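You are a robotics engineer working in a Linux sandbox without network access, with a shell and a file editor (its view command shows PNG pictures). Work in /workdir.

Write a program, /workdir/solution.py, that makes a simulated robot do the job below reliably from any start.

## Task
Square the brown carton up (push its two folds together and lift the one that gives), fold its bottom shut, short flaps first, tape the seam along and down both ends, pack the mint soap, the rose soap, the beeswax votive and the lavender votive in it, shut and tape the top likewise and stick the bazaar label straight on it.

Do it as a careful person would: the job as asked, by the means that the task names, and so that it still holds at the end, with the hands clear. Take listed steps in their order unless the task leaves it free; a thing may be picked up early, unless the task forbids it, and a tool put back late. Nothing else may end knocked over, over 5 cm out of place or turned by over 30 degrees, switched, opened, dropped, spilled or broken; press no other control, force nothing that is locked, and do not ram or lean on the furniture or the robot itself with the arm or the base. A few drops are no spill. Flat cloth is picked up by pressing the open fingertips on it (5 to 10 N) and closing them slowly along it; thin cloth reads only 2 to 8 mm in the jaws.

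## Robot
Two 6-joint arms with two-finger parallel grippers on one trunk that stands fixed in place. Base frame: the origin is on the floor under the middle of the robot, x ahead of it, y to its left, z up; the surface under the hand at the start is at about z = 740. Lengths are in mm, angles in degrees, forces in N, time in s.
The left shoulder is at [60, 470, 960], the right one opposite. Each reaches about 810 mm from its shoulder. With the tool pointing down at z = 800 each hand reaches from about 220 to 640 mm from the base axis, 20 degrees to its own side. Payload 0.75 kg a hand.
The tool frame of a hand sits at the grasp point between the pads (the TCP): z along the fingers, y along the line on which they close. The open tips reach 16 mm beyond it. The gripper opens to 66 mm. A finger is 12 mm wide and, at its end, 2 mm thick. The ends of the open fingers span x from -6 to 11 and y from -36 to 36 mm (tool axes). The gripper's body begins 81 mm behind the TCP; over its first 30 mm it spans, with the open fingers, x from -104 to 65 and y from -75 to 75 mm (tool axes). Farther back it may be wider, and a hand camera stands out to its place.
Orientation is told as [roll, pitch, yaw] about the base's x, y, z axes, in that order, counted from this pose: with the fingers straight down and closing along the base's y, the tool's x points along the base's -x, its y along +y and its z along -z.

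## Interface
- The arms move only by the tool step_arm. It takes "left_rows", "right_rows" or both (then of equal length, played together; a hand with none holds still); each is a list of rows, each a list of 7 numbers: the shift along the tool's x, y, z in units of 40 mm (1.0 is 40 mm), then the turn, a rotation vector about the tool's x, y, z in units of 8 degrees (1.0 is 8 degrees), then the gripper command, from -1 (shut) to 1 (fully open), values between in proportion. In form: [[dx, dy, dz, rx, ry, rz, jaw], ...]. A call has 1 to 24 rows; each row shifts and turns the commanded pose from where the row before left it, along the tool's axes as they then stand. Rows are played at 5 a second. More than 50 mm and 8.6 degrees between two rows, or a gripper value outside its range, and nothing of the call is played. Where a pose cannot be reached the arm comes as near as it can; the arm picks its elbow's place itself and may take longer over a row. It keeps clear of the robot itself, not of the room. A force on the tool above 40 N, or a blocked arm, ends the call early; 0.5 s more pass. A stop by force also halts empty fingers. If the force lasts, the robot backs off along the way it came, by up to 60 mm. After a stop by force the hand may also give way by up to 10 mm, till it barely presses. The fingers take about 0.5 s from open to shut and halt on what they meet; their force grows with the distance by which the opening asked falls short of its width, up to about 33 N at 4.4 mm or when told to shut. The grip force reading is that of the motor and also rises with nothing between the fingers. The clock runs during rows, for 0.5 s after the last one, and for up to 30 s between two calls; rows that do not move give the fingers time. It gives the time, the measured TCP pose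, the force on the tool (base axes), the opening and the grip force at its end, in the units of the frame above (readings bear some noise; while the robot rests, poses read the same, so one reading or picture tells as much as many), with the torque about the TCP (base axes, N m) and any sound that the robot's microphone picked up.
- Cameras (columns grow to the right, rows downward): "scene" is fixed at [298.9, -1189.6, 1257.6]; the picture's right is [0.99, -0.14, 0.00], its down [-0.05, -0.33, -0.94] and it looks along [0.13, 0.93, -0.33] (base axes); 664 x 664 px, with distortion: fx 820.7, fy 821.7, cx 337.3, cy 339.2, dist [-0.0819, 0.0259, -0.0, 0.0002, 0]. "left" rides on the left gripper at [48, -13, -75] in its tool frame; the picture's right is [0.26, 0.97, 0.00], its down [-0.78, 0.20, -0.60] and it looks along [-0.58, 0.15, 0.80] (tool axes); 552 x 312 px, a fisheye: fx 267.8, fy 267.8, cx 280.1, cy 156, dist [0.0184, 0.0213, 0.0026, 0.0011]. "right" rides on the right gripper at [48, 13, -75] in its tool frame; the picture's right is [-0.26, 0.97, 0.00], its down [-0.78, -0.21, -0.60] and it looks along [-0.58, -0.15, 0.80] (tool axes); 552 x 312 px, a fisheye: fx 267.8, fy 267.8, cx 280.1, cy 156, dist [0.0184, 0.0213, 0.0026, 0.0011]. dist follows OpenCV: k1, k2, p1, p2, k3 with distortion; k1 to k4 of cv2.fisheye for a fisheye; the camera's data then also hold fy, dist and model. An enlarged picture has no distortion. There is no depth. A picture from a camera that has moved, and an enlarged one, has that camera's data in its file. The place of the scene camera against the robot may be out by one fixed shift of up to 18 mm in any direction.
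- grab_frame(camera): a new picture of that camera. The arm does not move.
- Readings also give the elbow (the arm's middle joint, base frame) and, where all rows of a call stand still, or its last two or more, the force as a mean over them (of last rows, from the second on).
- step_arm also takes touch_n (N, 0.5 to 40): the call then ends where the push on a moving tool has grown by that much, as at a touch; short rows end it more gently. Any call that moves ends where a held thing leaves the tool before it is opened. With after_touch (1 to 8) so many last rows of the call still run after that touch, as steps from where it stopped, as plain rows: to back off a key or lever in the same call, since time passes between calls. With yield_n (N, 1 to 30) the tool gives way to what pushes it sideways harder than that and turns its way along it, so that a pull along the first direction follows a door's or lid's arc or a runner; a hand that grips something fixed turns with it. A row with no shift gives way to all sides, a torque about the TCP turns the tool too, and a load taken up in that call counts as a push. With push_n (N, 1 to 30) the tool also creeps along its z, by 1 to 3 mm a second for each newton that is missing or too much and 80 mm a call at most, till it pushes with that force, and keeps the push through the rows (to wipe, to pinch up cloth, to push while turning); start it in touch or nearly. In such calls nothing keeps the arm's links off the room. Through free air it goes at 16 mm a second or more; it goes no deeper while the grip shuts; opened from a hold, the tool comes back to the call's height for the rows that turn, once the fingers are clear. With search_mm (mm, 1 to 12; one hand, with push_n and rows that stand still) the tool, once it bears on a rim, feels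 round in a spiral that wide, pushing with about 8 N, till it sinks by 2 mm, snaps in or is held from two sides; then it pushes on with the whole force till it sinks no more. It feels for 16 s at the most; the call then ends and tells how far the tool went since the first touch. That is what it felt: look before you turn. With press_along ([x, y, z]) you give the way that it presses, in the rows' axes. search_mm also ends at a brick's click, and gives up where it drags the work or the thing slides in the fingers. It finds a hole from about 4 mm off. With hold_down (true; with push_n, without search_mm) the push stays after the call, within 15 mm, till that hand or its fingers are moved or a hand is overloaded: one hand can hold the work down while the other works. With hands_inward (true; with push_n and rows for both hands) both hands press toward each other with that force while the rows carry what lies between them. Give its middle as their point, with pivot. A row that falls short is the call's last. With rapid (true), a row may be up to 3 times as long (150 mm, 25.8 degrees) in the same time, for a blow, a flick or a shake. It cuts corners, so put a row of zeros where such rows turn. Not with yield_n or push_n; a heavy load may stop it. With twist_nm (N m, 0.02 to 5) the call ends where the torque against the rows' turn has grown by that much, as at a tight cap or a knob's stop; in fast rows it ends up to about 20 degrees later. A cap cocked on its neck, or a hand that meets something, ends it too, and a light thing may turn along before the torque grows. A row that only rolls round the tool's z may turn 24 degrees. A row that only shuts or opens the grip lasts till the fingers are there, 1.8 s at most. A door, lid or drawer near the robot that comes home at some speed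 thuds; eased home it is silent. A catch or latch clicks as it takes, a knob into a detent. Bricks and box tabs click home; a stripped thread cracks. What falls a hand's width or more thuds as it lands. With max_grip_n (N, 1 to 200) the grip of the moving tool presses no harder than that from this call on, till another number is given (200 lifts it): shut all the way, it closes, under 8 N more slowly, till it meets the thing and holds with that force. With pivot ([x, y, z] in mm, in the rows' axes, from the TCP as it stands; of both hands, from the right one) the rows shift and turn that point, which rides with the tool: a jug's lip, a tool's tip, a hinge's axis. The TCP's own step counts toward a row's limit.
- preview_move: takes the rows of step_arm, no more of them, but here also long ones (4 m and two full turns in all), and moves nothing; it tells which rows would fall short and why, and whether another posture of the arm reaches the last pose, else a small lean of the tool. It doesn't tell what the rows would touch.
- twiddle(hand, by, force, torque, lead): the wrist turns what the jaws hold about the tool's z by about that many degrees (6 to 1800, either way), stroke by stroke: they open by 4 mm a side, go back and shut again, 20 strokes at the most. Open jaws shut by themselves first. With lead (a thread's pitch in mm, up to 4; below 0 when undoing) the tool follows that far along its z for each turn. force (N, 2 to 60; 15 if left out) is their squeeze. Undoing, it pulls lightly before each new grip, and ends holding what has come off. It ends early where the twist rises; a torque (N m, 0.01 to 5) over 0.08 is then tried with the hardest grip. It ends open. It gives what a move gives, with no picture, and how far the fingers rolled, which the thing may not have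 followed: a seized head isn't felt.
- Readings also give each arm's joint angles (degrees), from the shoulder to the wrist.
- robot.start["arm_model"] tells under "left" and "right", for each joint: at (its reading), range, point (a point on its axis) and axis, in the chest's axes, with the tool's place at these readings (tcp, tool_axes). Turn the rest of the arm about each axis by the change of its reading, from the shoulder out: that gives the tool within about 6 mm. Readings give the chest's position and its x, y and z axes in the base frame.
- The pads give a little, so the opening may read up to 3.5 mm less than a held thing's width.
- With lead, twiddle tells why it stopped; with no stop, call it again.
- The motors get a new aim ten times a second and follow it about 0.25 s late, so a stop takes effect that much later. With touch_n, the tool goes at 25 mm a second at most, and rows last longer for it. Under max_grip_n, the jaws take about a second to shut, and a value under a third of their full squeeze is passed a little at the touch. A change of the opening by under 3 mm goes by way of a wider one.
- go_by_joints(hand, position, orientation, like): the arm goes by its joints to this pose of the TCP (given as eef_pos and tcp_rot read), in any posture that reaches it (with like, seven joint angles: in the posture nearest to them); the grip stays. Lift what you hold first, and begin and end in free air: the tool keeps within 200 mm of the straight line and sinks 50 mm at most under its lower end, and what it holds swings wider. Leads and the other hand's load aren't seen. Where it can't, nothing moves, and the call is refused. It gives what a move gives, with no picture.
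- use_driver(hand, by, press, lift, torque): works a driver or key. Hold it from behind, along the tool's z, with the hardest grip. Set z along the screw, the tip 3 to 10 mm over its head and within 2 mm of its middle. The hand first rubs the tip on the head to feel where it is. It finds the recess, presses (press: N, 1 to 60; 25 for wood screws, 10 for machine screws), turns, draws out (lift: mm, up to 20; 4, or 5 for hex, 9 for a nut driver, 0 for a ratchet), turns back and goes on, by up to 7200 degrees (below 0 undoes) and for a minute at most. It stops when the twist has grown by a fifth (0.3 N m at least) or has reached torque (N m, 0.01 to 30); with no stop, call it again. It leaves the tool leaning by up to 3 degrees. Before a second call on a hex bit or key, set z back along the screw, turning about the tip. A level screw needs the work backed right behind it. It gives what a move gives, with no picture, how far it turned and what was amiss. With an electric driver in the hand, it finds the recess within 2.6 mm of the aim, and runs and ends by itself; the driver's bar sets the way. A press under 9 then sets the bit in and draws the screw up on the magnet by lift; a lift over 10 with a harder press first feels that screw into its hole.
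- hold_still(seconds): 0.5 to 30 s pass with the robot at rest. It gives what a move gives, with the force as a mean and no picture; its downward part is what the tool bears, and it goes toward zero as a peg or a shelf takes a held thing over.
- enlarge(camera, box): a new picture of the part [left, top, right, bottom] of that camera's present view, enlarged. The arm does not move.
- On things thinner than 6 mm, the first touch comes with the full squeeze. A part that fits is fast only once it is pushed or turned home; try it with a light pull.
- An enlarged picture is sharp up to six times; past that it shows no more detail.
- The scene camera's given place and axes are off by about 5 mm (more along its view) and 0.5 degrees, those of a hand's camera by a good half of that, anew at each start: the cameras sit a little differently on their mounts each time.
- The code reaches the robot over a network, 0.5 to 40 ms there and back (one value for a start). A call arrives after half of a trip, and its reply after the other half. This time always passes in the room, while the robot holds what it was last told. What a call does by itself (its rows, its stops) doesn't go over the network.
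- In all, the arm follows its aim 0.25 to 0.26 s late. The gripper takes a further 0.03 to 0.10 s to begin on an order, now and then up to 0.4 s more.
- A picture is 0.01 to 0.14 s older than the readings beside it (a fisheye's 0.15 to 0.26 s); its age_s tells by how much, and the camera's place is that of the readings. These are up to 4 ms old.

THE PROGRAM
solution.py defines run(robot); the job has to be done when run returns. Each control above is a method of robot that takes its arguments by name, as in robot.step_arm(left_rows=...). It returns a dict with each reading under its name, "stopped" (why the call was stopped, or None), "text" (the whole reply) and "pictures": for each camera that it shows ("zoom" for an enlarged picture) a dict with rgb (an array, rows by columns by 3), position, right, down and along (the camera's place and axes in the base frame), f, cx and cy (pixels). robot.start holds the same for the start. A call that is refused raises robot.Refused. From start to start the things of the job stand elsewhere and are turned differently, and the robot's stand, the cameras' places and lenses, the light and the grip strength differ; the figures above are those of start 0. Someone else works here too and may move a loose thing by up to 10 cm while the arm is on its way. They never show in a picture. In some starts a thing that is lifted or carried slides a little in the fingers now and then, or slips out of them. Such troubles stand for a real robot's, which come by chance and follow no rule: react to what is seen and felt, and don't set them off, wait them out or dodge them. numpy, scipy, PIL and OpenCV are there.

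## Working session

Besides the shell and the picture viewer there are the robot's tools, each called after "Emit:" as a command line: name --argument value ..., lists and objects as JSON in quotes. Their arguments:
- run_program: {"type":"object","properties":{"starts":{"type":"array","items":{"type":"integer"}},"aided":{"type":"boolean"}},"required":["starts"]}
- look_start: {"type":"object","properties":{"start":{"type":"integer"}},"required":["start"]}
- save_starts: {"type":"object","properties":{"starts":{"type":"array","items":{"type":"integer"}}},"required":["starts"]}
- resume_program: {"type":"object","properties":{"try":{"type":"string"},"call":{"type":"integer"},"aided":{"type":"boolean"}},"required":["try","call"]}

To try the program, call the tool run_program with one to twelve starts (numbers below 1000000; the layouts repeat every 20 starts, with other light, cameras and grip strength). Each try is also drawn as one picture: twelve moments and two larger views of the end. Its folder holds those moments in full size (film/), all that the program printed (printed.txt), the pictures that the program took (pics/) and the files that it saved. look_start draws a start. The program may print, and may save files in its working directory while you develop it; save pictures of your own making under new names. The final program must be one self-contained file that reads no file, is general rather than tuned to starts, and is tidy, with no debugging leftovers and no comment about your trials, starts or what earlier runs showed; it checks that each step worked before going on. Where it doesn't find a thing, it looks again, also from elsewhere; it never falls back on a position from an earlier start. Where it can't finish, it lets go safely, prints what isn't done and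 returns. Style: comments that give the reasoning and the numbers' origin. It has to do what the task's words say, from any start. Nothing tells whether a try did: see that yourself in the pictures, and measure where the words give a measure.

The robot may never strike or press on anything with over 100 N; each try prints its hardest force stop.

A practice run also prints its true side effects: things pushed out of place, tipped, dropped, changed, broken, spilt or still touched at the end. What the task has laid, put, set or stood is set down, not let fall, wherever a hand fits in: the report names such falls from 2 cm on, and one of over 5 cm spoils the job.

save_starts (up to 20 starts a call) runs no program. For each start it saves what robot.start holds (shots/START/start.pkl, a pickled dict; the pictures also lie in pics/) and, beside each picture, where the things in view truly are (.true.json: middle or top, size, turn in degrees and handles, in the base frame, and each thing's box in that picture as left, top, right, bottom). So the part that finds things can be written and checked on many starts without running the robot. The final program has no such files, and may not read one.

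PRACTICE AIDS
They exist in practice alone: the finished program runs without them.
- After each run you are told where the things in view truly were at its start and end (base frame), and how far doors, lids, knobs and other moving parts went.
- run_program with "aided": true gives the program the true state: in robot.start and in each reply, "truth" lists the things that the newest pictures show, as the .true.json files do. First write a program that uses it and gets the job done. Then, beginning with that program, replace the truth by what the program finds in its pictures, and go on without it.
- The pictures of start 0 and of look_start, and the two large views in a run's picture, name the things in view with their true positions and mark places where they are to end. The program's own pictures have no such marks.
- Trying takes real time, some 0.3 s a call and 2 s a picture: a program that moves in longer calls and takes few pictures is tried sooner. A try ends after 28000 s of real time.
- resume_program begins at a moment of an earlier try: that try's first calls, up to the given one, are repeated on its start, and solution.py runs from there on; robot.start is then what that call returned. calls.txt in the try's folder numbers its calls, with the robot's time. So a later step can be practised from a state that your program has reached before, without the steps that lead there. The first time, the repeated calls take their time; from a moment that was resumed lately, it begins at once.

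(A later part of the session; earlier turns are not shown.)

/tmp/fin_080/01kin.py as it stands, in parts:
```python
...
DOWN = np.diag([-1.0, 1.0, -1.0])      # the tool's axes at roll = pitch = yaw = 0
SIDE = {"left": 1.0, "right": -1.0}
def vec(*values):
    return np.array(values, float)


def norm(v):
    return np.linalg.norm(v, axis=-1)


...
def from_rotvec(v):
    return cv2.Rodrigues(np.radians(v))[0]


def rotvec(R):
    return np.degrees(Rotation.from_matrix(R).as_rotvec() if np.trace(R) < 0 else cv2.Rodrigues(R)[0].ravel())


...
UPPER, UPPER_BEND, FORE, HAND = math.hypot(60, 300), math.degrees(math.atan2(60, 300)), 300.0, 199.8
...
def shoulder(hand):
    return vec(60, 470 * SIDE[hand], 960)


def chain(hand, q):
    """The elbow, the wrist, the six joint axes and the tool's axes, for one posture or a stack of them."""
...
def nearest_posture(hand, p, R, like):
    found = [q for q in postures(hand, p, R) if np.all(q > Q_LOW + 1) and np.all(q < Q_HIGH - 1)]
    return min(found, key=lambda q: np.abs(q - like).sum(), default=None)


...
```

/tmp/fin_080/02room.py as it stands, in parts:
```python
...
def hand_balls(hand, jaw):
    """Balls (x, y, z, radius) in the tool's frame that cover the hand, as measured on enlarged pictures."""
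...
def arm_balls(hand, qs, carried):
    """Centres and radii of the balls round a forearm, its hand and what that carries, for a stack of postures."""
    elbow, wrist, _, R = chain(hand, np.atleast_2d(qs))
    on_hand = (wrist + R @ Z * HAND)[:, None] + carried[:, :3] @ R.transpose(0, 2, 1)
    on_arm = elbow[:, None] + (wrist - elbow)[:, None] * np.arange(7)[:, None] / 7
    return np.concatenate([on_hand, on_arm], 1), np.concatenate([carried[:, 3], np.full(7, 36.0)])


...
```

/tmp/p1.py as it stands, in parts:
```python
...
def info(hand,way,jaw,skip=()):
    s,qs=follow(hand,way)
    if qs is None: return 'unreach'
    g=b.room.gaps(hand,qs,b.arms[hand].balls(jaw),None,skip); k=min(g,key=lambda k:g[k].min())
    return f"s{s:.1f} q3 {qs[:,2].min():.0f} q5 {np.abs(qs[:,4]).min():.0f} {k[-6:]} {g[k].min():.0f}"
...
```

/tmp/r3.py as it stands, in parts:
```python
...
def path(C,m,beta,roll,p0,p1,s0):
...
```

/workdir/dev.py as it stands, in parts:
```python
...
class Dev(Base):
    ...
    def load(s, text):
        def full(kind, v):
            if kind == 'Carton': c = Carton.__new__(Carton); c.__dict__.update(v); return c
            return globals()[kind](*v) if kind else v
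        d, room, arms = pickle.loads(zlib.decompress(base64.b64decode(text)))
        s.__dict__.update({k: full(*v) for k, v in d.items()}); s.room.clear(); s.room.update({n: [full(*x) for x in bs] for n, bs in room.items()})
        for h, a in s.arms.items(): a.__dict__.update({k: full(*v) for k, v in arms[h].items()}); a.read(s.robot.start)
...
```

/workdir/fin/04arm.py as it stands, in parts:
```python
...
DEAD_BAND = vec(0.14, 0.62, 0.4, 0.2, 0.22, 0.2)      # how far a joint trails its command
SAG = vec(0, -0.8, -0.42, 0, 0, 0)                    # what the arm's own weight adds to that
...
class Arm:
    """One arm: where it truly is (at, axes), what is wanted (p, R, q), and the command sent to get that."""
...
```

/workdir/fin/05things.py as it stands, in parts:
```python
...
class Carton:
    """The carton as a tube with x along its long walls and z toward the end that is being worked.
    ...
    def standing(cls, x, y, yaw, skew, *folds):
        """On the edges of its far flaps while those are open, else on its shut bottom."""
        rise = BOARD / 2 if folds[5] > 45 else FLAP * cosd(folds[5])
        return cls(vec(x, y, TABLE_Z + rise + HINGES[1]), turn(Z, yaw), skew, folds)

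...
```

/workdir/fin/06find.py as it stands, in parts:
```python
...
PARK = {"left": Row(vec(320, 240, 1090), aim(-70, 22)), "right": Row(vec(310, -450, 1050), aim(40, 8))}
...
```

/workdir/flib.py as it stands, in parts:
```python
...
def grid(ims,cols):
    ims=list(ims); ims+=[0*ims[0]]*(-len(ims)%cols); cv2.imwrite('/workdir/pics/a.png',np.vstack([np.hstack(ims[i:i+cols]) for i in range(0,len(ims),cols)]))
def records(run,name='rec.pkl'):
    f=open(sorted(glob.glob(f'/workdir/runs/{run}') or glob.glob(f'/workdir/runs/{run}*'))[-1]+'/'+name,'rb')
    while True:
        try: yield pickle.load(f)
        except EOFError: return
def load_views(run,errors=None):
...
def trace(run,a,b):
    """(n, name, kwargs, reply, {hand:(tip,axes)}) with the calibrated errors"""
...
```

```bash
cd /workdir && cat > /tmp/a6.py <<'EOF'
import sys; sys.path.insert(0,'/workdir')
from flib import *
run,a,b=sys.argv[1],int(sys.argv[2]),int(sys.argv[3])
c=Carton.standing(*map(float,sys.argv[4:7]),88,*[0]*8)
for n,name,k,r,o in trace(run,a,b):
    print(n,len(k.get('left_rows',[])),len(k.get('right_rows',[])),f"l {((o['left'][0]-c.top)@c.R).round()} F{(vec(*r['left_wrist_force'])@c.R).round()} r {((o['right'][0]-c.top)@c.R).round()} F{(vec(*r['right_wrist_force'])@c.R).round()} T{vec(*r['right_torque'])@c.R} q",np.delete(vec(*r['right_joint angles']),2).round(),r.get('heard') or '', r['text'][:0], r.get('stopped') or '')
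EOF
python3 /tmp/a6.py 083_start5 946 956 397 -196 133;python3 /tmp/a6.py 083_start5 977 980 397 -196 133; python3 /tmp/a6.py 083_start0 405 414 405 -195 133;  python3 /tmp/a6.py 083_start0 430 432 405 -195 133; grep -B2 "press_wall 14" runs/083_start0/log.txt; grep -n "^95[0-2]" runs/083_start5/calls.txt | cut -c1-400
```

```text
  [354] gather
   [361] see [ 405. -180.  133.   88.   91.   87.   95.   90.] 0.89 100
    [394] press_wall 14.25 0
950:950 2259.7 s step_arm
951:951 2265.1 s step_arm
952:952 2266.2 s step_armTraceback (most recent call last):
  File "/tmp/a6.py", line 6, in <module>
    print(n,len(k.get('left_rows',[])),len(k.get('right_rows',[])),f"l {((o['left'][0]-c.top)@c.R).round()} F{(vec(*r['left_wrist_force'])@c.R).round()} r {((o['right'][0]-c.top)@c.R).round()} F{(vec(*r['right_wrist_force'])@c.R).round()} T{vec(*r['right_torque'])@c.R} q",np.delete(vec(*r['right_joint angles']),2).round(),r.get('heard') or '', r['text'][:0], r.get('stopped') or '')
                                                                                                                                                                                                                                                                                                                                                          ~^^^^^^^^
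KeyError: 'text'
Traceback (most recent call last):
  File "/tmp/a6.py", line 6, in <module>
    print(n,len(k.get('left_rows',[])),len(k.get('right_rows',[])),f"l {((o['left'][0]-c.top)@c.R).round()} F{(vec(*r['left_wrist_force'])@c.R).round()} r {((o['right'][0]-c.top)@c.R).round()} F{(vec(*r['right_wrist_force'])@c.R).round()} T{vec(*r['right_torque'])@c.R} q",np.delete(vec(*r['right_joint angles']),2).round(),r.get('heard') or '', r['text'][:0], r.get('stopped') or '')
                                                                                                                                                                                                                                                                                                                                                          ~^^^^^^^^
KeyError: 'text'
Traceback (most recent call last):
  File "/tmp/a6.py", line 6, in <module>
    print(n,len(k.get('left_rows',[])),len(k.get('right_rows',[])),f"l {((o['left'][0]-c.top)@c.R).round()} F{(vec(*r['left_wrist_force'])@c.R).round()} r {((o['right'][0]-c.top)@c.R).round()} F{(vec(*r['right_wrist_force'])@c.R).round()} T{vec(*r['right_torque'])@c.R} q",np.delete(vec(*r['right_joint angles']),2).round(),r.get('heard') or '', r['text'][:0], r.get('stopped') or '')
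                                                                                                                                                                                                                                                                                                                                                          ~^^^^^^^^
KeyError: 'text'
Traceback (most recent call last):
  File "/tmp/a6.py", line 6, in <module>
    print(n,len(k.get('left_rows',[])),len(k.get('right_rows',[])),f"l {((o['left'][0]-c.top)@c.R).round()} F{(vec(*r['left_wrist_force'])@c.R).round()} r {((o['right'][0]-c.top)@c.R).round()} F{(vec(*r['right_wrist_force'])@c.R).round()} T{vec(*r['right_torque'])@c.R} q",np.delete(vec(*r['right_joint angles']),2).round(),r.get('heard') or '', r['text'][:0], r.get('stopped') or '')
                                                                                                                                                                                                                                                                                                                                                          ~^^^^^^^^
KeyError: 'text'
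```

```bash
cd /workdir && sed -i "s/, r\['text'\]\[:0\]//" /tmp/a6.py; python3 /tmp/a6.py 083_start5 946 956 397 -196 133;python3 /tmp/a6.py 083_start5 977 980 397 -196 133; python3 /tmp/a6.py 083_start0 405 414 405 -180 133;  python3 /tmp/a6.py 083_start0 430 432 405 -180 133
```

```text
946 0 12 l [45. -5.  3.] F[ 2. -1. 26.] r [-142.  -18.  184.] F[-6. -6. 11.] T[ 0.1 -0.7  0.2] q [ 13.   1.  88.  25.  59. -31.] rip 
947 0 17 l [45. -4.  3.] F[ 2. -1. 26.] r [ 16. -17. 187.] F[-2.  2. 14.] T[-0.4  0.8  0.2] q [ 49.  -8.  98. -21.  52.   7.] rip, rip 
948 3 0 l [41. -3. 26.] F[-0.  0. -5.] r [ 16. -18. 187.] F[-2.  4. 14.] T[-0.2  0.7  0.1] q [ 50.  -8.  98. -21.  52.   7.]  
949 24 0 l [ 37. -77.  62.] F[19.  1. -2.] r [ 17. -18. 187.] F[-1.  2. 14.] T[-0.1  0.8  0.1] q [ 50.  -8.  98. -21.  52.   7.]  
950 4 0 l [ 10. -98.  63.] F[12.  1. -0.] r [ 17. -18. 187.] F[-2.  3. 15.] T[-0.1  0.8  0.1] q [ 50.  -8.  98. -21.  52.   7.]  
951 0 24 l [ 10. -98.  63.] F[8. 0. 1.] r [219. -11. 107.] F[-9.  8. -7.] T[-0.1 -0.5  0.1] q [ 89.  22.  83. -59.  84.  40.] rip, snap 
952 0 3 l [ 10. -98.  63.] F[8. 0. 1.] r [235. -11.  87.] F[-9.  8. -4.] T[-0.1 -0.6  0.1] q [ 91.  29.  80. -64.  88.  40.]  
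953 12 0 l [ 12. -14.  16.] F[18. -1. 23.] r [235. -12.  87.] F[-8.  6. -4.] T[-0.1 -0.5  0.1] q [ 91.  29.  80. -64.  88.  40.]  
954 0 1 l [ 12. -14.  16.] F[17. -1. 22.] r [240. -13.  86.] F[-9.  8. -4.] T[-0.1 -0.5  0.2] q [ 92.  30.  79. -64.  89.  40.]  
955 0 1 l [ 12. -14.  16.] F[17. -1. 23.] r [244. -13.  87.] F[-9.  8. -5.] T[-0.3 -0.3  0.3] q [ 92.  30.  78. -64.  89.  39.]  
956 0 1 l [ 12. -14.  16.] F[16. -1. 23.] r [250. -12.  86.] F[-10.   7.  -4.] T[-0.3 -0.3  0.2] q [ 92.  31.  77. -64.  89.  39.]  
977 0 11 l [ 11. -15.  16.] F[ 2. -1. 24.] r [212. -26.  32.] F[ 3.  1. -0.] T[-0.1  0.  -0.4] q [ 88.  37.  79. -66.  90.  45.]  
978 0 22 l [ 11. -15.  16.] F[ 1. -0. 24.] r [235. -19. 188.] F[ 2. -1. -8.] T[-0.2 -0.1 -0.2] q [ 88.  20.  66. -52.  89.  29.]  
979 9 0 l [ 12. -99.  53.] F[14.  1. -2.] r [235. -19. 189.] F[ 3. -3. -8.] T[-0.2 -0.  -0.2] q [ 88.  20.  66. -52.  89.  29.]  
980 0 24 l [ 11. -99.  55.] F[-4. -2.  0.] r [ 137. -121.  214.] F[  0. -15.  -1.] T[0.2 0.5 0.2] q [45.  6. 89. 50. 34. 69.]  
405 0 11 l [45. -8.  7.] F[-2.  1. 28.] r [-146.  -14.  186.] F[-6. -5. 10.] T[ 0.1 -0.7  0.2] q [ 14.   3.  84.  23.  61. -30.] rip 
406 0 17 l [45. -8.  7.] F[-2.  1. 27.] r [ 10. -15. 192.] F[-3.  5. 10.] T[-0.2  0.3  0.1] q [ 49.  -5.  94. -22.  54.   7.] rip, rip 
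407 3 0 l [43. -7. 26.] F[-1.  2. -6.] r [ 10. -15. 192.] F[-2.  4. 10.] T[-0.1  0.3  0.1] q [ 49.  -5.  94. -22.  54.   7.]  
408 24 0 l [ 51. -51.  52.] F[16.  0. -1.] r [ 10. -15. 192.] F[-3.  3. 11.] T[-0.1  0.4  0.1] q [ 49.  -5.  94. -22.  54.   7.]  
409 7 0 l [  12. -102.   58.] F[9. 1. 1.] r [ 11. -15. 192.] F[-3.  3. 11.] T[-0.1  0.4  0.1] q [ 49.  -5.  94. -22.  54.   7.]  
410 0 24 l [  11. -102.   58.] F[7. 0. 0.] r [216. -17. 139.] F[-5.  5.  2.] T[0.  0.4 0.2] q [ 88.  23.  77. -63.  85.  32.] rip, rip 
411 0 3 l [  11. -102.   58.] F[ 7. -0.  2.] r [232. -18. 119.] F[-7.  6.  1.] T[-0.   0.4  0.2] q [ 90.  30.  74. -68.  90.  32.]  
412 12 0 l [ 13. -20.   2.] F[-11.   0.  16.] r [233. -19. 119.] F[-6.  5.  1.] T[-0.1  0.4  0.2] q [ 90.  30.  74. -68.  90.  32.]  
413 0 1 l [ 13. -20.   2.] F[-10.  -0.  16.] r [236. -19. 118.] F[-10.   7.  -0.] T[-0.1  0.6  0.2] q [ 90.  31.  73. -68.  90.  32.]  
414 0 1 l [ 13. -20.   2.] F[-10.   0.  15.] r [240. -18. 118.] F[-10.   7.   1.] T[-0.1  0.6  0.2] q [ 91.  31.  72. -68.  91.  31.] rip 
430 0 11 l [ 13. -20.   2.] F[-1.  0. 16.] r [235. -26.  54.] F[ 7.  1. -0.] T[-0.  -1.  -0.2] q [ 90.  38.  72. -68.  90.  44.] rip 
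431 0 22 l [ 12. -20.   2.] F[-1. -2. 16.] r [230. -19. 209.] F[ 5. -5. -5.] T[-0.1 -0.  -0.2] q [ 86.  23.  58. -54.  91.  25.] snap 
432 9 0 l [  12. -102.   48.] F[ 6.  0. -3.] r [230. -19. 210.] F[ 5. -6. -6.] T[-0.  -0.1 -0.2] q [ 86.  23.  58. -54.  91.  25.]  
```

```bash
cd /workdir && cat > /tmp/a7.py <<'EOF'
import sys; sys.path.insert(0,'/workdir')
from flib import *
run,n0=sys.argv[1],int(sys.argv[2]); h=sys.argv[3] if len(sys.argv)>3 else 'right'
prev=None
for n,name,k,r in records(run):
    if n==n0:
        p=vec(*prev[h+'_eef_pos']); R=Rotation.from_euler('xyz',prev[h+'_tcp_rot'],degrees=True).as_matrix()@DOWN; q=np.delete(vec(*prev[h+'_joint angles']),2)
        o='left' if h=='right' else 'right'; qo=np.delete(vec(*prev[o+'_joint angles']),2); po,ro=arm_balls(o,qo,hand_balls(o,0))
        for i,row in enumerate(k[h+'_rows']):
            p=p+R@vec(*row[:3])*40; R=R@from_rotvec(vec(*row[3:6])*8); qq=nearest_posture(h,p,R,q); q=q if qq is None else qq
            pts,rad=arm_balls(h,q,hand_balls(h,22))
            if i%2: print(i,p.round(),q.round() if qq is not None else None,round(norm(p-R[:,2]*HAND-shoulder(h))), round((norm(pts[0][:,None]-po[0])-rad[:,None]-ro).min()))
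        print('end',vec(*r[h+'_eef_pos']),np.delete(vec(*r[h+'_joint angles']),2), r['t']-prev['t'], [x for x in r if not x.startswith(('left','right'))])
    if 'left_eef_pos' in r: prev=r
EOF
python3 /tmp/a7.py 083_start5 951; python3 /tmp/a7.py 083_start0 410
```

```text
1 [ 376. -157. 1123.] [ 53.  -8.  97. -24.  53.  11.] 443 112
3 [ 363. -144. 1121.] [ 56.  -7.  97. -26.  54.  15.] 444 113
5 [ 349. -131. 1119.] [ 60.  -7.  97. -28.  55.  18.] 446 114
7 [ 336. -118. 1117.] [ 63.  -6.  96. -30.  57.  22.] 448 116
9 [ 322. -106. 1115.] [ 66.  -4.  95. -32.  58.  25.] 451 119
11 [ 309.  -93. 1111.] [ 70.  -3.  94. -36.  61.  28.] 455 120
13 [ 296.  -81. 1106.] [ 74.   0.  93. -42.  64.  32.] 458 122
15 [ 285.  -70. 1099.] [ 78.   3.  92. -48.  68.  35.] 462 123
17 [ 274.  -58. 1090.] [ 82.   7.  91. -53.  72.  37.] 466 126
19 [ 263.  -48. 1080.] [ 85.  10.  90. -57.  76.  38.] 469 129
21 [ 254.  -38. 1068.] [ 87.  14.  89. -61.  79.  39.] 473 134
23 [ 246.  -29. 1055.] [ 89.  18.  88. -65.  82.  40.] 477 139
end [ 240.4  -21.  1035.8] [ 88.7  21.9  82.8 -59.2  83.7  39.7] 5.400000000000091 ['stopped', 't', 'chest position', 'chest axes', 'heard', 'truth']
1 [ 388. -152. 1125.] [ 52.  -5.  93. -24.  55.  11.] 457 116
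3 [ 376. -139. 1125.] [ 56.  -4.  93. -26.  56.  14.] 459 117
5 [ 363. -125. 1124.] [ 59.  -4.  92. -28.  57.  17.] 461 120
7 [ 350. -112. 1123.] [ 62.  -3.  91. -30.  59.  21.] 464 119
9 [ 337.  -99. 1123.] [ 64.  -2.  90. -31.  60.  23.] 468 117
11 [ 325.  -86. 1121.] [ 68.   0.  89. -36.  63.  27.] 473 116
13 [ 313.  -73. 1118.] [ 73.   3.  87. -42.  66.  30.] 477 116
15 [ 302.  -60. 1113.] [ 77.   6.  86. -48.  70.  32.] 482 116
17 [ 291.  -48. 1106.] [ 80.  10.  84. -53.  74.  34.] 487 118
19 [ 280.  -36. 1098.] [ 83.  13.  83. -58.  77.  35.] 492 120
21 [ 271.  -25. 1088.] [ 85.  17.  81. -62.  81.  36.] 497 123
23 [ 262.  -15. 1076.] [ 87.  21.  80. -66.  84.  36.] 501 125
end [ 257.3   -7.6 1068.2] [ 87.6  23.4  76.6 -63.1  85.2  32.3] 5.2999999999999545 ['stopped', 't', 'chest position', 'chest axes', 'heard', 'truth']
```

```bash
cd /workdir && cat > /tmp/a8.py <<'EOF'
import sys; sys.path.insert(0,'/workdir')
from flib import *
run=sys.argv[1]
cmd={}; lastp={}
def rd(r,h): return vec(*r[h+'_eef_pos']),Rotation.from_euler('xyz',r[h+'_tcp_rot'],degrees=True).as_matrix()@DOWN
st=pickle.load(open(f'/workdir/shots/{run.split("start")[1]}/start.pkl','rb'))
for h in SIDE: cmd[h]=rd(st,h)
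out={h:[] for h in SIDE}
for n,name,k,r in records(run):
    for h in SIDE:
        if h+'_rows' in k:
            p,R=cmd[h]
            for row in k[h+'_rows']: p=p+R@vec(*row[:3])*40; R=R@from_rotvec(vec(*row[3:6])*8)
            cmd[h]=p,R; a,A=rd(r,h)
            if r['stopped']: cmd[h]=a,A; out[h].append(f'{n}:STOP')
            if a[2]>1020 and len(k[h+'_rows'])>2:
                e=rotvec(A@R.T); q5=r[h+'_joint angles'][5]
                if norm(e-lastp.get(h,0))>2.2: out[h].append(f'{n}:{(a-p).round()}{e.round(0)}q5={q5:.0f}'); lastp[h]=e
for h in SIDE: print(h,len(out[h]),' '.join(out[h][:int(sys.argv[2])]))
EOF
python3 /tmp/a8.py 083_start5 60
```

```text
left 0 
right 24 916:[  4.  -6. -28.][0. 3. 0.]q5=48 925:[  5. -15. -14.][-0.  1. -0.]q5=60 946:[ 2. -5.  7.][ 2.  1. -2.]q5=59 947:[ 4. -7. 28.][ 0. -4.  3.]q5=52 951:[-4. -4. -1.][ 1.  1. -1.]q5=84 978:[ -2.   2. -15.][-1.  1. -1.]q5=89 980:[  4.   1. -16.][-2. -0.  1.]q5=34 1004:[-1. -2. -3.][ 1.  1. -0.]q5=85 1031:[  4.  -4. -33.][ 1.  4. -0.]q5=47 1038:[-1. -2. -4.][0. 1. 0.]q5=60 1051:[ 11. -24. -23.][-2.  0.  1.]q5=63 1062:[ 4. -5.  9.][ 3.  0. -2.]q5=57 1063:[ 4. -8. 18.][-1. -3.  3.]q5=54 1066:[-2. -3. -1.][ 1.  1. -1.]q5=89 1095:[  6.  -7. -14.][-1.  1.  1.]q5=66 1116:[-1. -2. -3.][ 1.  1. -0.]q5=86 1161:[  1.  -4. -30.][1. 3. 0.]q5=56 1171:[  5. -15. -17.][-0.  2.  0.]q5=63 1181:[ 10. -26. -21.][-2. -0.  1.]q5=68 1190:[ 3. -6.  3.][ 2.  1. -1.]q5=61 1191:[ 1. -3. 25.][ 1. -3.  3.]q5=54 1195:[-3. -5. -2.][ 1.  1. -0.]q5=85 1225:[-3. -3. -5.][-1.  0.  2.]q5=47 1247:[-1. -2. -4.][ 1.  1. -0.]q5=85
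```

```bash
cd /workdir && cat > /tmp/a9.py <<'EOF'
import sys; sys.path.insert(0,'/workdir')
from flib import *
run,A,B,h=sys.argv[1],int(sys.argv[2]),int(sys.argv[3]),sys.argv[4]
def rd(r,h): return vec(*r[h+'_eef_pos']),Rotation.from_euler('xyz',r[h+'_tcp_rot'],degrees=True).as_matrix()@DOWN
st=pickle.load(open(f'/workdir/shots/{run.split("start")[1]}/start.pkl','rb'))
p,R=rd(st,h); t=0
for n,name,k,r in records(run):
    if h+'_rows' in k:
        for row in k[h+'_rows']: p=p+R@vec(*row[:3])*40; R=R@from_rotvec(vec(*row[3:6])*8)
        a,Ax=rd(r,h); q=np.delete(vec(*r[h+'_joint angles']),2)
        if r['stopped']: p,R=a,Ax
        if A<=n<=B:
            qc=nearest_posture(h,p,R,q); print(n,len(k[h+'_rows']),f"dt{r['t']-t:.1f}",a.round(),(a-p).round(),q.round(),None if qc is None else (q-qc).round(1),'F',vec(*r[h+'_wrist_force']).round(),vec(*r[h+'_torque']),r.get('heard') or '')
    t=r.get('t',t)
EOF
python3 /tmp/a9.py 083_start5 908 926 right; python3 /tmp/a9.py 083_start0 370 386 right
```

```text
908 1 dt0.8 [ 448. -534.  844.] [-6.  4. -3.] [-20.  10. 137. 100.  20.  57.] [-0.3  0.   0.8 -1.   0.8  1.5] F [-7.  3.  2.] [-0.2  0.1 -0.2] 
910 4 dt1.5 [ 467. -531.  793.] [-8.  4. -1.] [-18.  22. 134. 122.  23.  34.] [-0.3 -0.5  1.1 -2.2  0.5  2.5] F [-5.  1.  5.] [-0.2  0.2 -0. ] 
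911 1 dt0.7 [ 468. -530.  792.] [-7.  4. -1.] [-17.  22. 133. 123.  23.  34.] [-0.2 -0.4  1.1 -2.1  0.5  2.7] F [-5.  1.  4.] [-0.2  0.1 -0. ] 
912 3 dt1.2 [ 494. -523.  760.] [-8.  5. -3.] [-15.  30. 128. 132.  23.  27.] [ 0.1 -0.1  1.2 -1.   0.7  1.5] F [-5.  1.  4.] [ 0.  -0.1  0.1] 
913 4 dt1.5 [ 495. -523.  760.] [-6.  5. -3.] [-15.  30. 127. 132.  23.  27.] [ 0.2  0.   1.  -0.3  0.6  1.1] F [-6.  1.  4.] [ 0.2 -0.2  0.2] 
914 6 dt1.7 [ 494. -522.  832.] [-13.   4. -20.] [-14.  17. 128. 100.  17.  61.] [-0.3  1.9  1.3 -0.3  1.1  0.2] F [  0.  -1. -10.] [0.1 0.1 0.1] 
916 24 dt6.1 [ 634. -388. 1111.] [  4.  -6. -28.] [ -4.  16.  78.  54.  48. -15.] [-0.8  2.2  0.9  0.6  0.7 -0.6] F [  1.   1. -10.] [-0.1 -0.1 -0.2] 
917 9 dt2.3 [ 557. -339. 1102.] [  2.  -6. -23.] [  2.  16.  70.  37.  75. -38.] [-0.9  2.   1.   0.7  0.7 -0.3] F [ 1. -0. -9.] [ 0.1 -0.2 -0.2] 
918 2 dt1.0 [ 564. -356. 1113.] [  3.  -5. -23.] [  0.  15.  69.  36.  75. -37.] [-0.9  2.3  0.3  0.7  1.5 -0.5] F [ 2.  0. -8.] [ 0.1 -0.1  0. ] 
919 1 dt0.7 [ 563. -353. 1118.] [  4.  -5. -17.] [  1.  15.  69.  35.  74. -37.] [-0.8  2.1 -0.2  0.6  1.2  0. ] F [16.  0.  0.] [0.1 0.2 0.2] 
920 1 dt0.7 [ 562. -355. 1114.] [ 1. -3. -7.] [  0.  15.  70.  35.  74. -37.] [-0.5  0.9 -0.   0.5  0.6  0. ] F [ 6.  0. -0.] [0. 0. 0.] 
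922 5 dt2.0 [ 559. -355. 1045.] [-2. -3. -3.] [  0.  14.  84.  39.  63. -46.] [-0.6  0.4 -0.2  0.2  1.4  0.1] F [ 1. -1.  0.] [-0.1  0.1  0.1] 
923 1 dt0.7 [ 558. -354. 1041.] [-2. -5. -2.] [  0.  14.  84.  39.  63. -47.] [-0.8  0.2  0.1  0.3  0.9 -0.3] F [ 1. -0. -1.] [-0.1 -0.  -0. ] 
924 1 dt0.8 [ 558. -352. 1039.] [-3. -5. -6.] [  1.  15.  84.  39.  63. -47.] [-0.9  0.2  0.9  0.8  0.5 -0.6] F [-6. -0. -4.] [-0.  -0.1 -0.1] 
925 5 dt1.6 [ 544. -336. 1035.] [  5. -15. -14.] [  3.  12.  88.  39.  60. -47.] [-2.   1.7 -0.   0.3  0.6 -2.1] F [16. -1. -4.] [-0.3 -0.5 -0.1] 
926 2 dt0.9 [ 541. -334. 1034.] [  5. -17. -15.] [  3.  12.  88.  39.  60. -47.] [-2.1  1.5  0.2  0.   0.4 -2.1] F [16. -3. -2.] [-0.2 -0.1  0.1] 
370 1 dt0.8 [ 456. -506.  793.] [6. 4. 5.] [-18.  22. 134. 106.  28.  39.] [ 0.7 -0.5 -0.7 -0.5  0.1  1.8] F [-4.  2.  2.] [ 0.  -0.  -0.1] 
371 1 dt0.8 [ 454. -505.  792.] [9. 3. 6.] [-18.  22. 134. 107.  28.  37.] [ 0.7 -0.2 -1.   0.6  0.3  0.6] F [-0.  1.  3.] [-0.1  0.1 -0.1] 
372 3 dt1.2 [ 480. -496.  764.] [5. 4. 6.] [-15.  29. 129. 114.  28.  32.] [ 0.6 -0.5 -0.7 -1.   0.3  2. ] F [-5.  0.  4.] [ 0.1 -0.1  0.1] 
373 4 dt1.5 [ 481. -496.  764.] [7. 4. 6.] [-15.  30. 129. 115.  28.  32.] [ 0.7 -0.4 -0.8 -0.7  0.3  1.6] F [-5.  1.  5.] [ 0.1 -0.3 -0.1] 
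374 6 dt1.7 [ 478. -497.  833.] [ -2.   4. -10.] [-15.  16. 129.  87.  24.  62.] [ 0.5  1.7 -0.2 -0.   0.2  0.3] F [  2.  -2. -12.] [-0.1  0.2 -0. ] 
376 24 dt6.1 [ 621. -391. 1092.] [  5.  -2. -20.] [ -4.  16.  79.  48.  51. -18.] [-0.2  2.2 -0.1 -0.1  0.2  0.1] F [  3.   0. -10.] [ 0.  -0.1 -0.2] 
377 8 dt2.1 [ 567. -342. 1094.] [  4.  -1. -17.] [  2.  16.  72.  37.  70. -40.] [-0.2  2.  -0.1  0.2  0.2  0.2] F [  3.   0. -10.] [ 0.1 -0.2 -0.2] 
378 2 dt1.0 [ 568. -343. 1108.] [  4.  -3. -18.] [  2.  15.  72.  37.  70. -39.] [-0.3  2.  -0.1 -0.4  0.6  0.1] F [ 4. -0. -8.] [-0.2  0.1  0.1] 
379 1 dt0.7 [ 568. -343. 1108.] [  6.  -4. -13.] [  2.  15.  72.  37.  70. -39.] [-0.3  2.  -0.9 -0.7  0.5  0.3] F [ 8.  1. -3.] [-0.1 -0.1 -0.1] 
380 1 dt0.7 [ 567. -342. 1108.] [  7.  -3. -12.] [  2.  15.  72.  38.  70. -39.] [-0.3  2.  -0.9 -0.4  0.1  0.1] F [14.  1. -1.] [-0.1 -0.2 -0.2] 
381 1 dt0.8 [ 566. -342. 1108.] [  6.  -2. -12.] [  2.  15.  72.  38.  70. -39.] [-0.3  1.9 -0.9  0.   0.4  0.1] F [ 6.  1. -5.] [-0.  -0.1 -0.1] 
383 5 dt2.0 [ 562. -340. 1041.] [ 3. -2.  4.] [  2.  17.  80.  37.  66. -45.] [-0.3  0.6 -1.6 -0.1  1.   0.3] F [-0. -1.  0.] [0.1 0.2 0.1] 
384 1 dt0.7 [ 561. -341. 1035.] [ 3. -2.  4.] [  2.  17.  81.  37.  65. -46.] [-0.3  0.4 -1.3  0.   0.7 -0.3] F [ 1. -1.  0.] [0.1 0.2 0.1] 
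385 5 dt1.6 [ 548. -328. 1031.] [ 11. -16. -11.] [  4.  14.  85.  36.  62. -46.] [-1.7  2.1 -1.4 -0.8  0.3 -1.6] F [15. -2. -3.] [-0.3 -0.2  0.1] 
386 2 dt0.9 [ 546. -325. 1031.] [ 11. -18. -11.] [  5.  14.  85.  36.  62. -46.] [-1.9  1.8 -1.1 -1.1 -0.  -1.7] F [14. -2. -4.] [-0.4 -0.3  0. ] 
```

```bash
cd /workdir && cat > /tmp/m1.py <<'EOF'
import sys; sys.path.insert(0,'/workdir')
from flib import *
def rd(r,h): return vec(*r[h+'_eef_pos']),Rotation.from_euler('xyz',r[h+'_tcp_rot'],degrees=True).as_matrix()@DOWN,np.delete(vec(*r[h+'_joint angles']),2)
D=[]
for d in sorted(glob.glob('/workdir/runs/083*')+glob.glob('/workdir/runs/082*')):
    run=os.path.basename(d); st=pickle.load(open(f'/workdir/shots/{run.split("start")[1]}/start.pkl','rb'))
    recs=list(records(run))
    for h in SIDE:
        a=Arm(h,st); p,R=a.sent; q=a.joints; lead=np.zeros(6); gun=False
        for n,name,k,r in recs:
            if h+'_rows' not in k: continue
            if r['stopped']: break
            rows=k[h+'_rows']; qa=rd(r,h)[2]; P=[];RR=[]
            for row in rows: p=p+R@vec(*row[:3])*40; R=R@from_rotvec(vec(*row[3:6])*8); P.append(p); RR.append(R)
            gun=h=='right' and 16<r['right_opening']<28 and rows[-1][6]<-.9
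            if len(rows)>4 and not np.any(np.abs(rows[-1][:6])>1e-9):
                qs=[nearest_posture(h,P[i],RR[i],qa) for i in (-4,-3,-1)]
                if all(x is not None for x in qs) and abs(qa[4])>15:
                    D.append((run,h,n,qa,qs[2],qs[2]-qs[1],qs[1]-qs[0],gun,rd(r,h)[0]))
pickle.dump(D,open('/tmp/m1.pkl','wb')); print(len(D))
EOF
time python3 /tmp/m1.py; cat > /tmp/m2.py <<'EOF'
import sys; sys.path.insert(0,'/workdir')
from flib import *
D=pickle.load(open('/tmp/m1.pkl','rb'))
def levers(h,q):
    elbow,wrist,axes,R=chain(h,q); sh=shoulder(h); tip=wrist+R@Z*HAND
    at=np.array([sh,sh,elbow,wrist,wrist,wrist]); f=lambda p:np.cross(axes,p-at)@-Z/1000
    return np.array([f(elbow)*[0,1,0,0,0,0],f(wrist)*[0,1,1,0,0,0],f(tip)])
for j in range(6):
    A=[];y=[];key=[]
    for run,h,n,qa,qc,d1,d0,gun,p in D:
        if p[2]<930 or abs(d1[j])<.15 or d1[j]*d0[j]<=0 or np.abs(qa-qc).max()>5: continue
        L=levers(h,qa)[:,j]; s=np.sign(d1[j])
        A.append([1,L[0],L[1],L[2],L[2]*gun,-s,-s*abs(L[1] if j in(1,2) else L[2])]); y.append((qa-qc)[j]); key.append(run[-7:]+h[0])
    A=np.array(A); y=np.array(y); key=np.array(key); w=np.linalg.solve(A.T@A+np.eye(7)*1e-3,A.T@y); res=y-A@w
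    old=y-(-SAG[j]+A[:,5]*DEAD_BAND[j])
    ks=sorted(set(key)); r2=res.copy(); per=[]
    for k in ks:
        m=key==k; B=A[m][:,[0,5]]; v=np.linalg.lstsq(B,res[m],rcond=None)[0]; r2[m]-=B@v; per.append(v)
    print(j+1,len(y),np.array2string(w,precision=2),f'old {old.std():.2f} mean {old.mean():.2f} new {res.std():.2f} per-start {r2.std():.2f}','spread',np.array2string(np.std(per,0),precision=2),'gun n',int((A[:,4]!=0).sum()))
EOF
python3 /tmp/m2.py
```

```text
1064
1 614 [0.06 0.   0.   0.   0.   0.15 0.  ] old 0.40 mean 0.06 new 0.40 per-start 0.32 spread [0.15 0.12] gun n 0
2 660 [ 2.51  9.74 -7.27  0.63  0.55  0.14  2.18] old 0.80 mean -0.09 new 0.72 per-start 0.65 spread [0.26 0.2 ] gun n 8
3 536 [ 0.36  0.    2.17 -1.86  0.37  1.07 -2.78] old 0.68 mean -0.09 new 0.65 per-start 0.56 spread [0.24 0.21] gun n 9
4 644 [-0.18  0.    0.    2.08  1.13  0.22  0.16] old 0.60 mean -0.16 new 0.57 per-start 0.48 spread [0.18 0.17] gun n 3
5 644 [-0.08  0.    0.    1.5   8.54  0.2   0.98] old 0.41 mean -0.02 new 0.38 per-start 0.33 spread [0.14 0.1 ] gun n 9
6 641 [ 0.02  0.    0.   -0.    0.    0.19  0.  ] old 0.71 mean 0.02 new 0.71 per-start 0.66 spread [0.19 0.22] gun n 9
real	0m4.614s
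user	0m4.479s
sys	0m0.109s
```

```bash
cd /workdir && cat > /tmp/m3.py <<'EOF'
import sys; sys.path.insert(0,'/workdir')
from flib import *
D=pickle.load(open('/tmp/m1.pkl','rb'))
for run in ('083_start5','083_start0','083_start9'):
  for hh in SIDE:
    print(run,hh)
    L=[(n,qa,qc,d1,p) for r,h,n,qa,qc,d1,d0,gun,p in D if r==run and h==hh and norm(p-PARK[h].p)<25]
    for n,qa,qc,d1,p in L[::max(1,len(L)//7)]: print('  ',n,p.round(),np.array2string(qa-qc,precision=2),np.sign(d1).astype(int))
EOF
python3 /tmp/m3.py
```

```text
083_start5 left
   3 [ 320.  242. 1093.] [-0.22  1.17 -0.27 -0.05  0.51 -0.13] [-1 -1  1  1 -1 -1]
   230 [ 319.  241. 1084.] [0.52 1.28 0.55 0.   0.69 0.2 ] [-1 -1  1 -1 -1  1]
   381 [ 319.  242. 1090.] [-0.08  0.67  0.78  0.3  -0.7  -0.09] [-1 -1  1 -1  1 -1]
   499 [ 320.  238. 1092.] [ 0.21  1.27 -0.24 -0.43  0.29 -0.25] [-1 -1  1  1 -1  1]
   621 [ 317.  240. 1093.] [ 0.1   0.96 -0.22 -0.1   0.42 -0.04] [-1 -1  1 -1  1 -1]
   756 [ 320.  239. 1092.] [ 0.04  0.98  0.09 -0.08 -0.24 -0.36] [-1 -1  1  1  1  1]
   857 [ 318.  243. 1086.] [ 0.04  0.75  1.06 -0.02 -1.17 -0.2 ] [-1 -1  1 -1  1 -1]
   1243 [ 317.  242. 1094.] [-0.06  0.4   1.1   0.38 -0.61 -0.54] [-1 -1  1 -1  1  1]
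083_start5 right
   4 [ 308. -448. 1051.] [ 0.91  0.77  0.31 -0.53 -0.07  0.81] [-1 -1  1  1 -1 -1]
   43 [ 311. -451. 1053.] [ 0.11  1.17 -0.39  0.07 -0.31 -0.19] [-1 -1  1 -1  1  1]
   484 [ 316. -451. 1055.] [ 0.24  1.37 -0.68 -0.4   0.34 -0.07] [-1 -1  1  1  1  1]
   584 [ 310. -446. 1056.] [-0.37  0.92 -0.11  0.02  0.31 -0.87] [-1 -1  1  1  1  1]
   753 [ 316. -450. 1056.] [-0.52  1.06 -0.05 -0.01  0.51 -0.95] [-1 -1  1  1  1  1]
   1119 [ 308. -448. 1045.] [-0.69  1.56 -0.11  0.39  0.35 -1.18] [-1 -1  1 -1 -1  1]
083_start0 left
   3 [ 319.  241. 1091.] [ 0.18  1.37 -0.17 -0.25  0.61  0.07] [-1 -1  1  1 -1 -1]
   71 [ 318.  244. 1091.] [-0.23  1.59 -0.39  0.04  0.3   0.05] [ 1 -1  1 -1  1 -1]
   173 [ 320.  244. 1084.] [ 0.05  1.76  0.31  0.11 -0.17 -0.35] [-1 -1  1 -1 -1  1]
   241 [ 323.  243. 1085.] [-0.35  1.59  0.52  0.33  0.26 -0.55] [-1 -1  1 -1  1 -1]
   287 [ 323.  243. 1086.] [-0.45  1.39  0.52  0.53 -0.04 -0.75] [-1 -1  1 -1  1 -1]
   334 [ 324.  243. 1087.] [-0.55  1.59  0.22  0.43  0.36 -0.85] [-1 -1  1 -1  1 -1]
   528 [ 322.  244. 1094.] [-0.25  1.4  -0.4  -0.1   0.15 -0.37] [-1 -1  1  1  1 -1]
   569 [ 325.  243. 1089.] [-0.35  1.48 -0.3  -0.15  0.46 -0.94] [-1 -1  1  1 -1  1]
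   600 [ 323.  244. 1090.] [-0.07  1.44 -0.03 -0.16  0.02 -0.33] [-1 -1  1  1  1 -1]
   656 [ 324.  244. 1090.] [-0.17  1.64 -0.13 -0.16  0.26 -0.83] [-1 -1  1  1 -1  1]
083_start0 right
   4 [ 309. -450. 1052.] [ 0.11  0.77  0.11 -0.13  0.23  0.01] [-1 -1  1  1 -1 -1]
   43 [ 307. -451. 1051.] [ 0.11  0.67  0.31 -0.13 -0.01  0.11] [-1 -1  1 -1  1  1]
083_start9 left
   3 [ 319.  241. 1093.] [ 0.38  0.97 -0.17 -0.65  0.21  0.67] [-1 -1  1  1 -1 -1]
   209 [ 312.  241. 1089.] [ 0.53  0.85  0.61 -0.09 -0.22  0.56] [-1 -1  1 -1  1 -1]
   350 [ 314.  242. 1091.] [ 0.03  0.63  0.61  0.02 -0.1   0.09] [-1 -1  1 -1  1 -1]
   452 [ 313.  241. 1093.] [ 0.08  0.51  0.95 -0.05 -0.4   0.36] [-1 -1  1 -1  1 -1]
   561 [ 316.  242. 1092.] [ 0.03  0.75  0.6  -0.04 -0.4   0.  ] [-1 -1  1 -1  1 -1]
   677 [ 314.  237. 1095.] [ 0.21  0.85 -0.1  -0.06  0.    0.36] [-1 -1  1 -1  1 -1]
   822 [ 316.  238. 1097.] [ 0.28  1.33 -0.81 -0.74  0.35  0.06] [-1 -1  1  1  1  1]
   920 [ 315.  235. 1096.] [ 0.64  1.23 -0.33 -0.34 -0.15  0.66] [-1 -1  1 -1  1 -1]
   1042 [ 316.  240. 1096.] [ 0.04  1.22 -0.44 -0.5   0.05  0.22] [-1 -1  1 -1  1 -1]
083_start9 right
   4 [ 309. -449. 1052.] [ 0.61  1.27 -0.29 -0.63  0.53  0.71] [-1 -1  1  1 -1 -1]
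   44 [ 307. -452. 1050.] [ 0.11  0.77  0.51 -0.23 -0.31  0.11] [-1 -1  1 -1  1  1]
   290 [ 305. -455. 1050.] [ 0.85  1.27  0.2  -0.57 -0.43  0.28] [-1 -1  1  1  1  1]
   321 [ 304. -455. 1049.] [ 0.72  1.2   0.12 -0.65 -0.39  0.17] [-1 -1  1  1  1  1]
   370 [ 304. -456. 1049.] [ 0.77  1.02  0.27 -0.75 -0.28  0.47] [-1 -1  1  1  1  1]
   419 [ 304. -456. 1048.] [ 0.34  0.63  0.83 -0.56 -0.65  0.07] [-1 -1  1  1  1  1]
   472 [ 305. -460. 1051.] [ 0.25  0.43  0.96 -0.41 -0.55 -0.22] [-1 -1  1  1  1  1]
   553 [ 307. -451. 1052.] [ 0.68  0.55  0.61 -0.71 -0.23  0.07] [-1 -1  1  1  1  1]
   671 [ 307. -452. 1054.] [ 0.42  0.49  0.55 -0.66 -0.31 -0.02] [-1 -1  1  1  1  1]
   764 [ 307. -453. 1053.] [-0.33  0.19  0.96 -0.57 -0.59 -0.6 ] [-1 -1  1  1  1  1]
   913 [ 308. -455. 1055.] [-0.25  0.15  0.72 -0.48 -0.26 -0.74] [-1 -1  1  1  1  1]
   1066 [ 310. -458. 1056.] [-0.25  0.44  0.92 -0.38 -0.54 -0.91] [-1 -1  1  1  1  1]
```

```bash
cd /workdir && python3 - <<'EOF'
from flib import *
V=load_views('083_start0')
sel=[v for v in V if 440<v.info['n']<500]
print([(v.info['n'],v.hand) for v in sel])
grid([v.rgb[...,::-1] for v in sel][:9],3)
EOF
```

```text
[(450, 'right'), (454, 'left'), (458, 'right'), (460, 'right'), (477, 'left'), (480, 'right'), (495, 'left'), (499, 'right')]
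```

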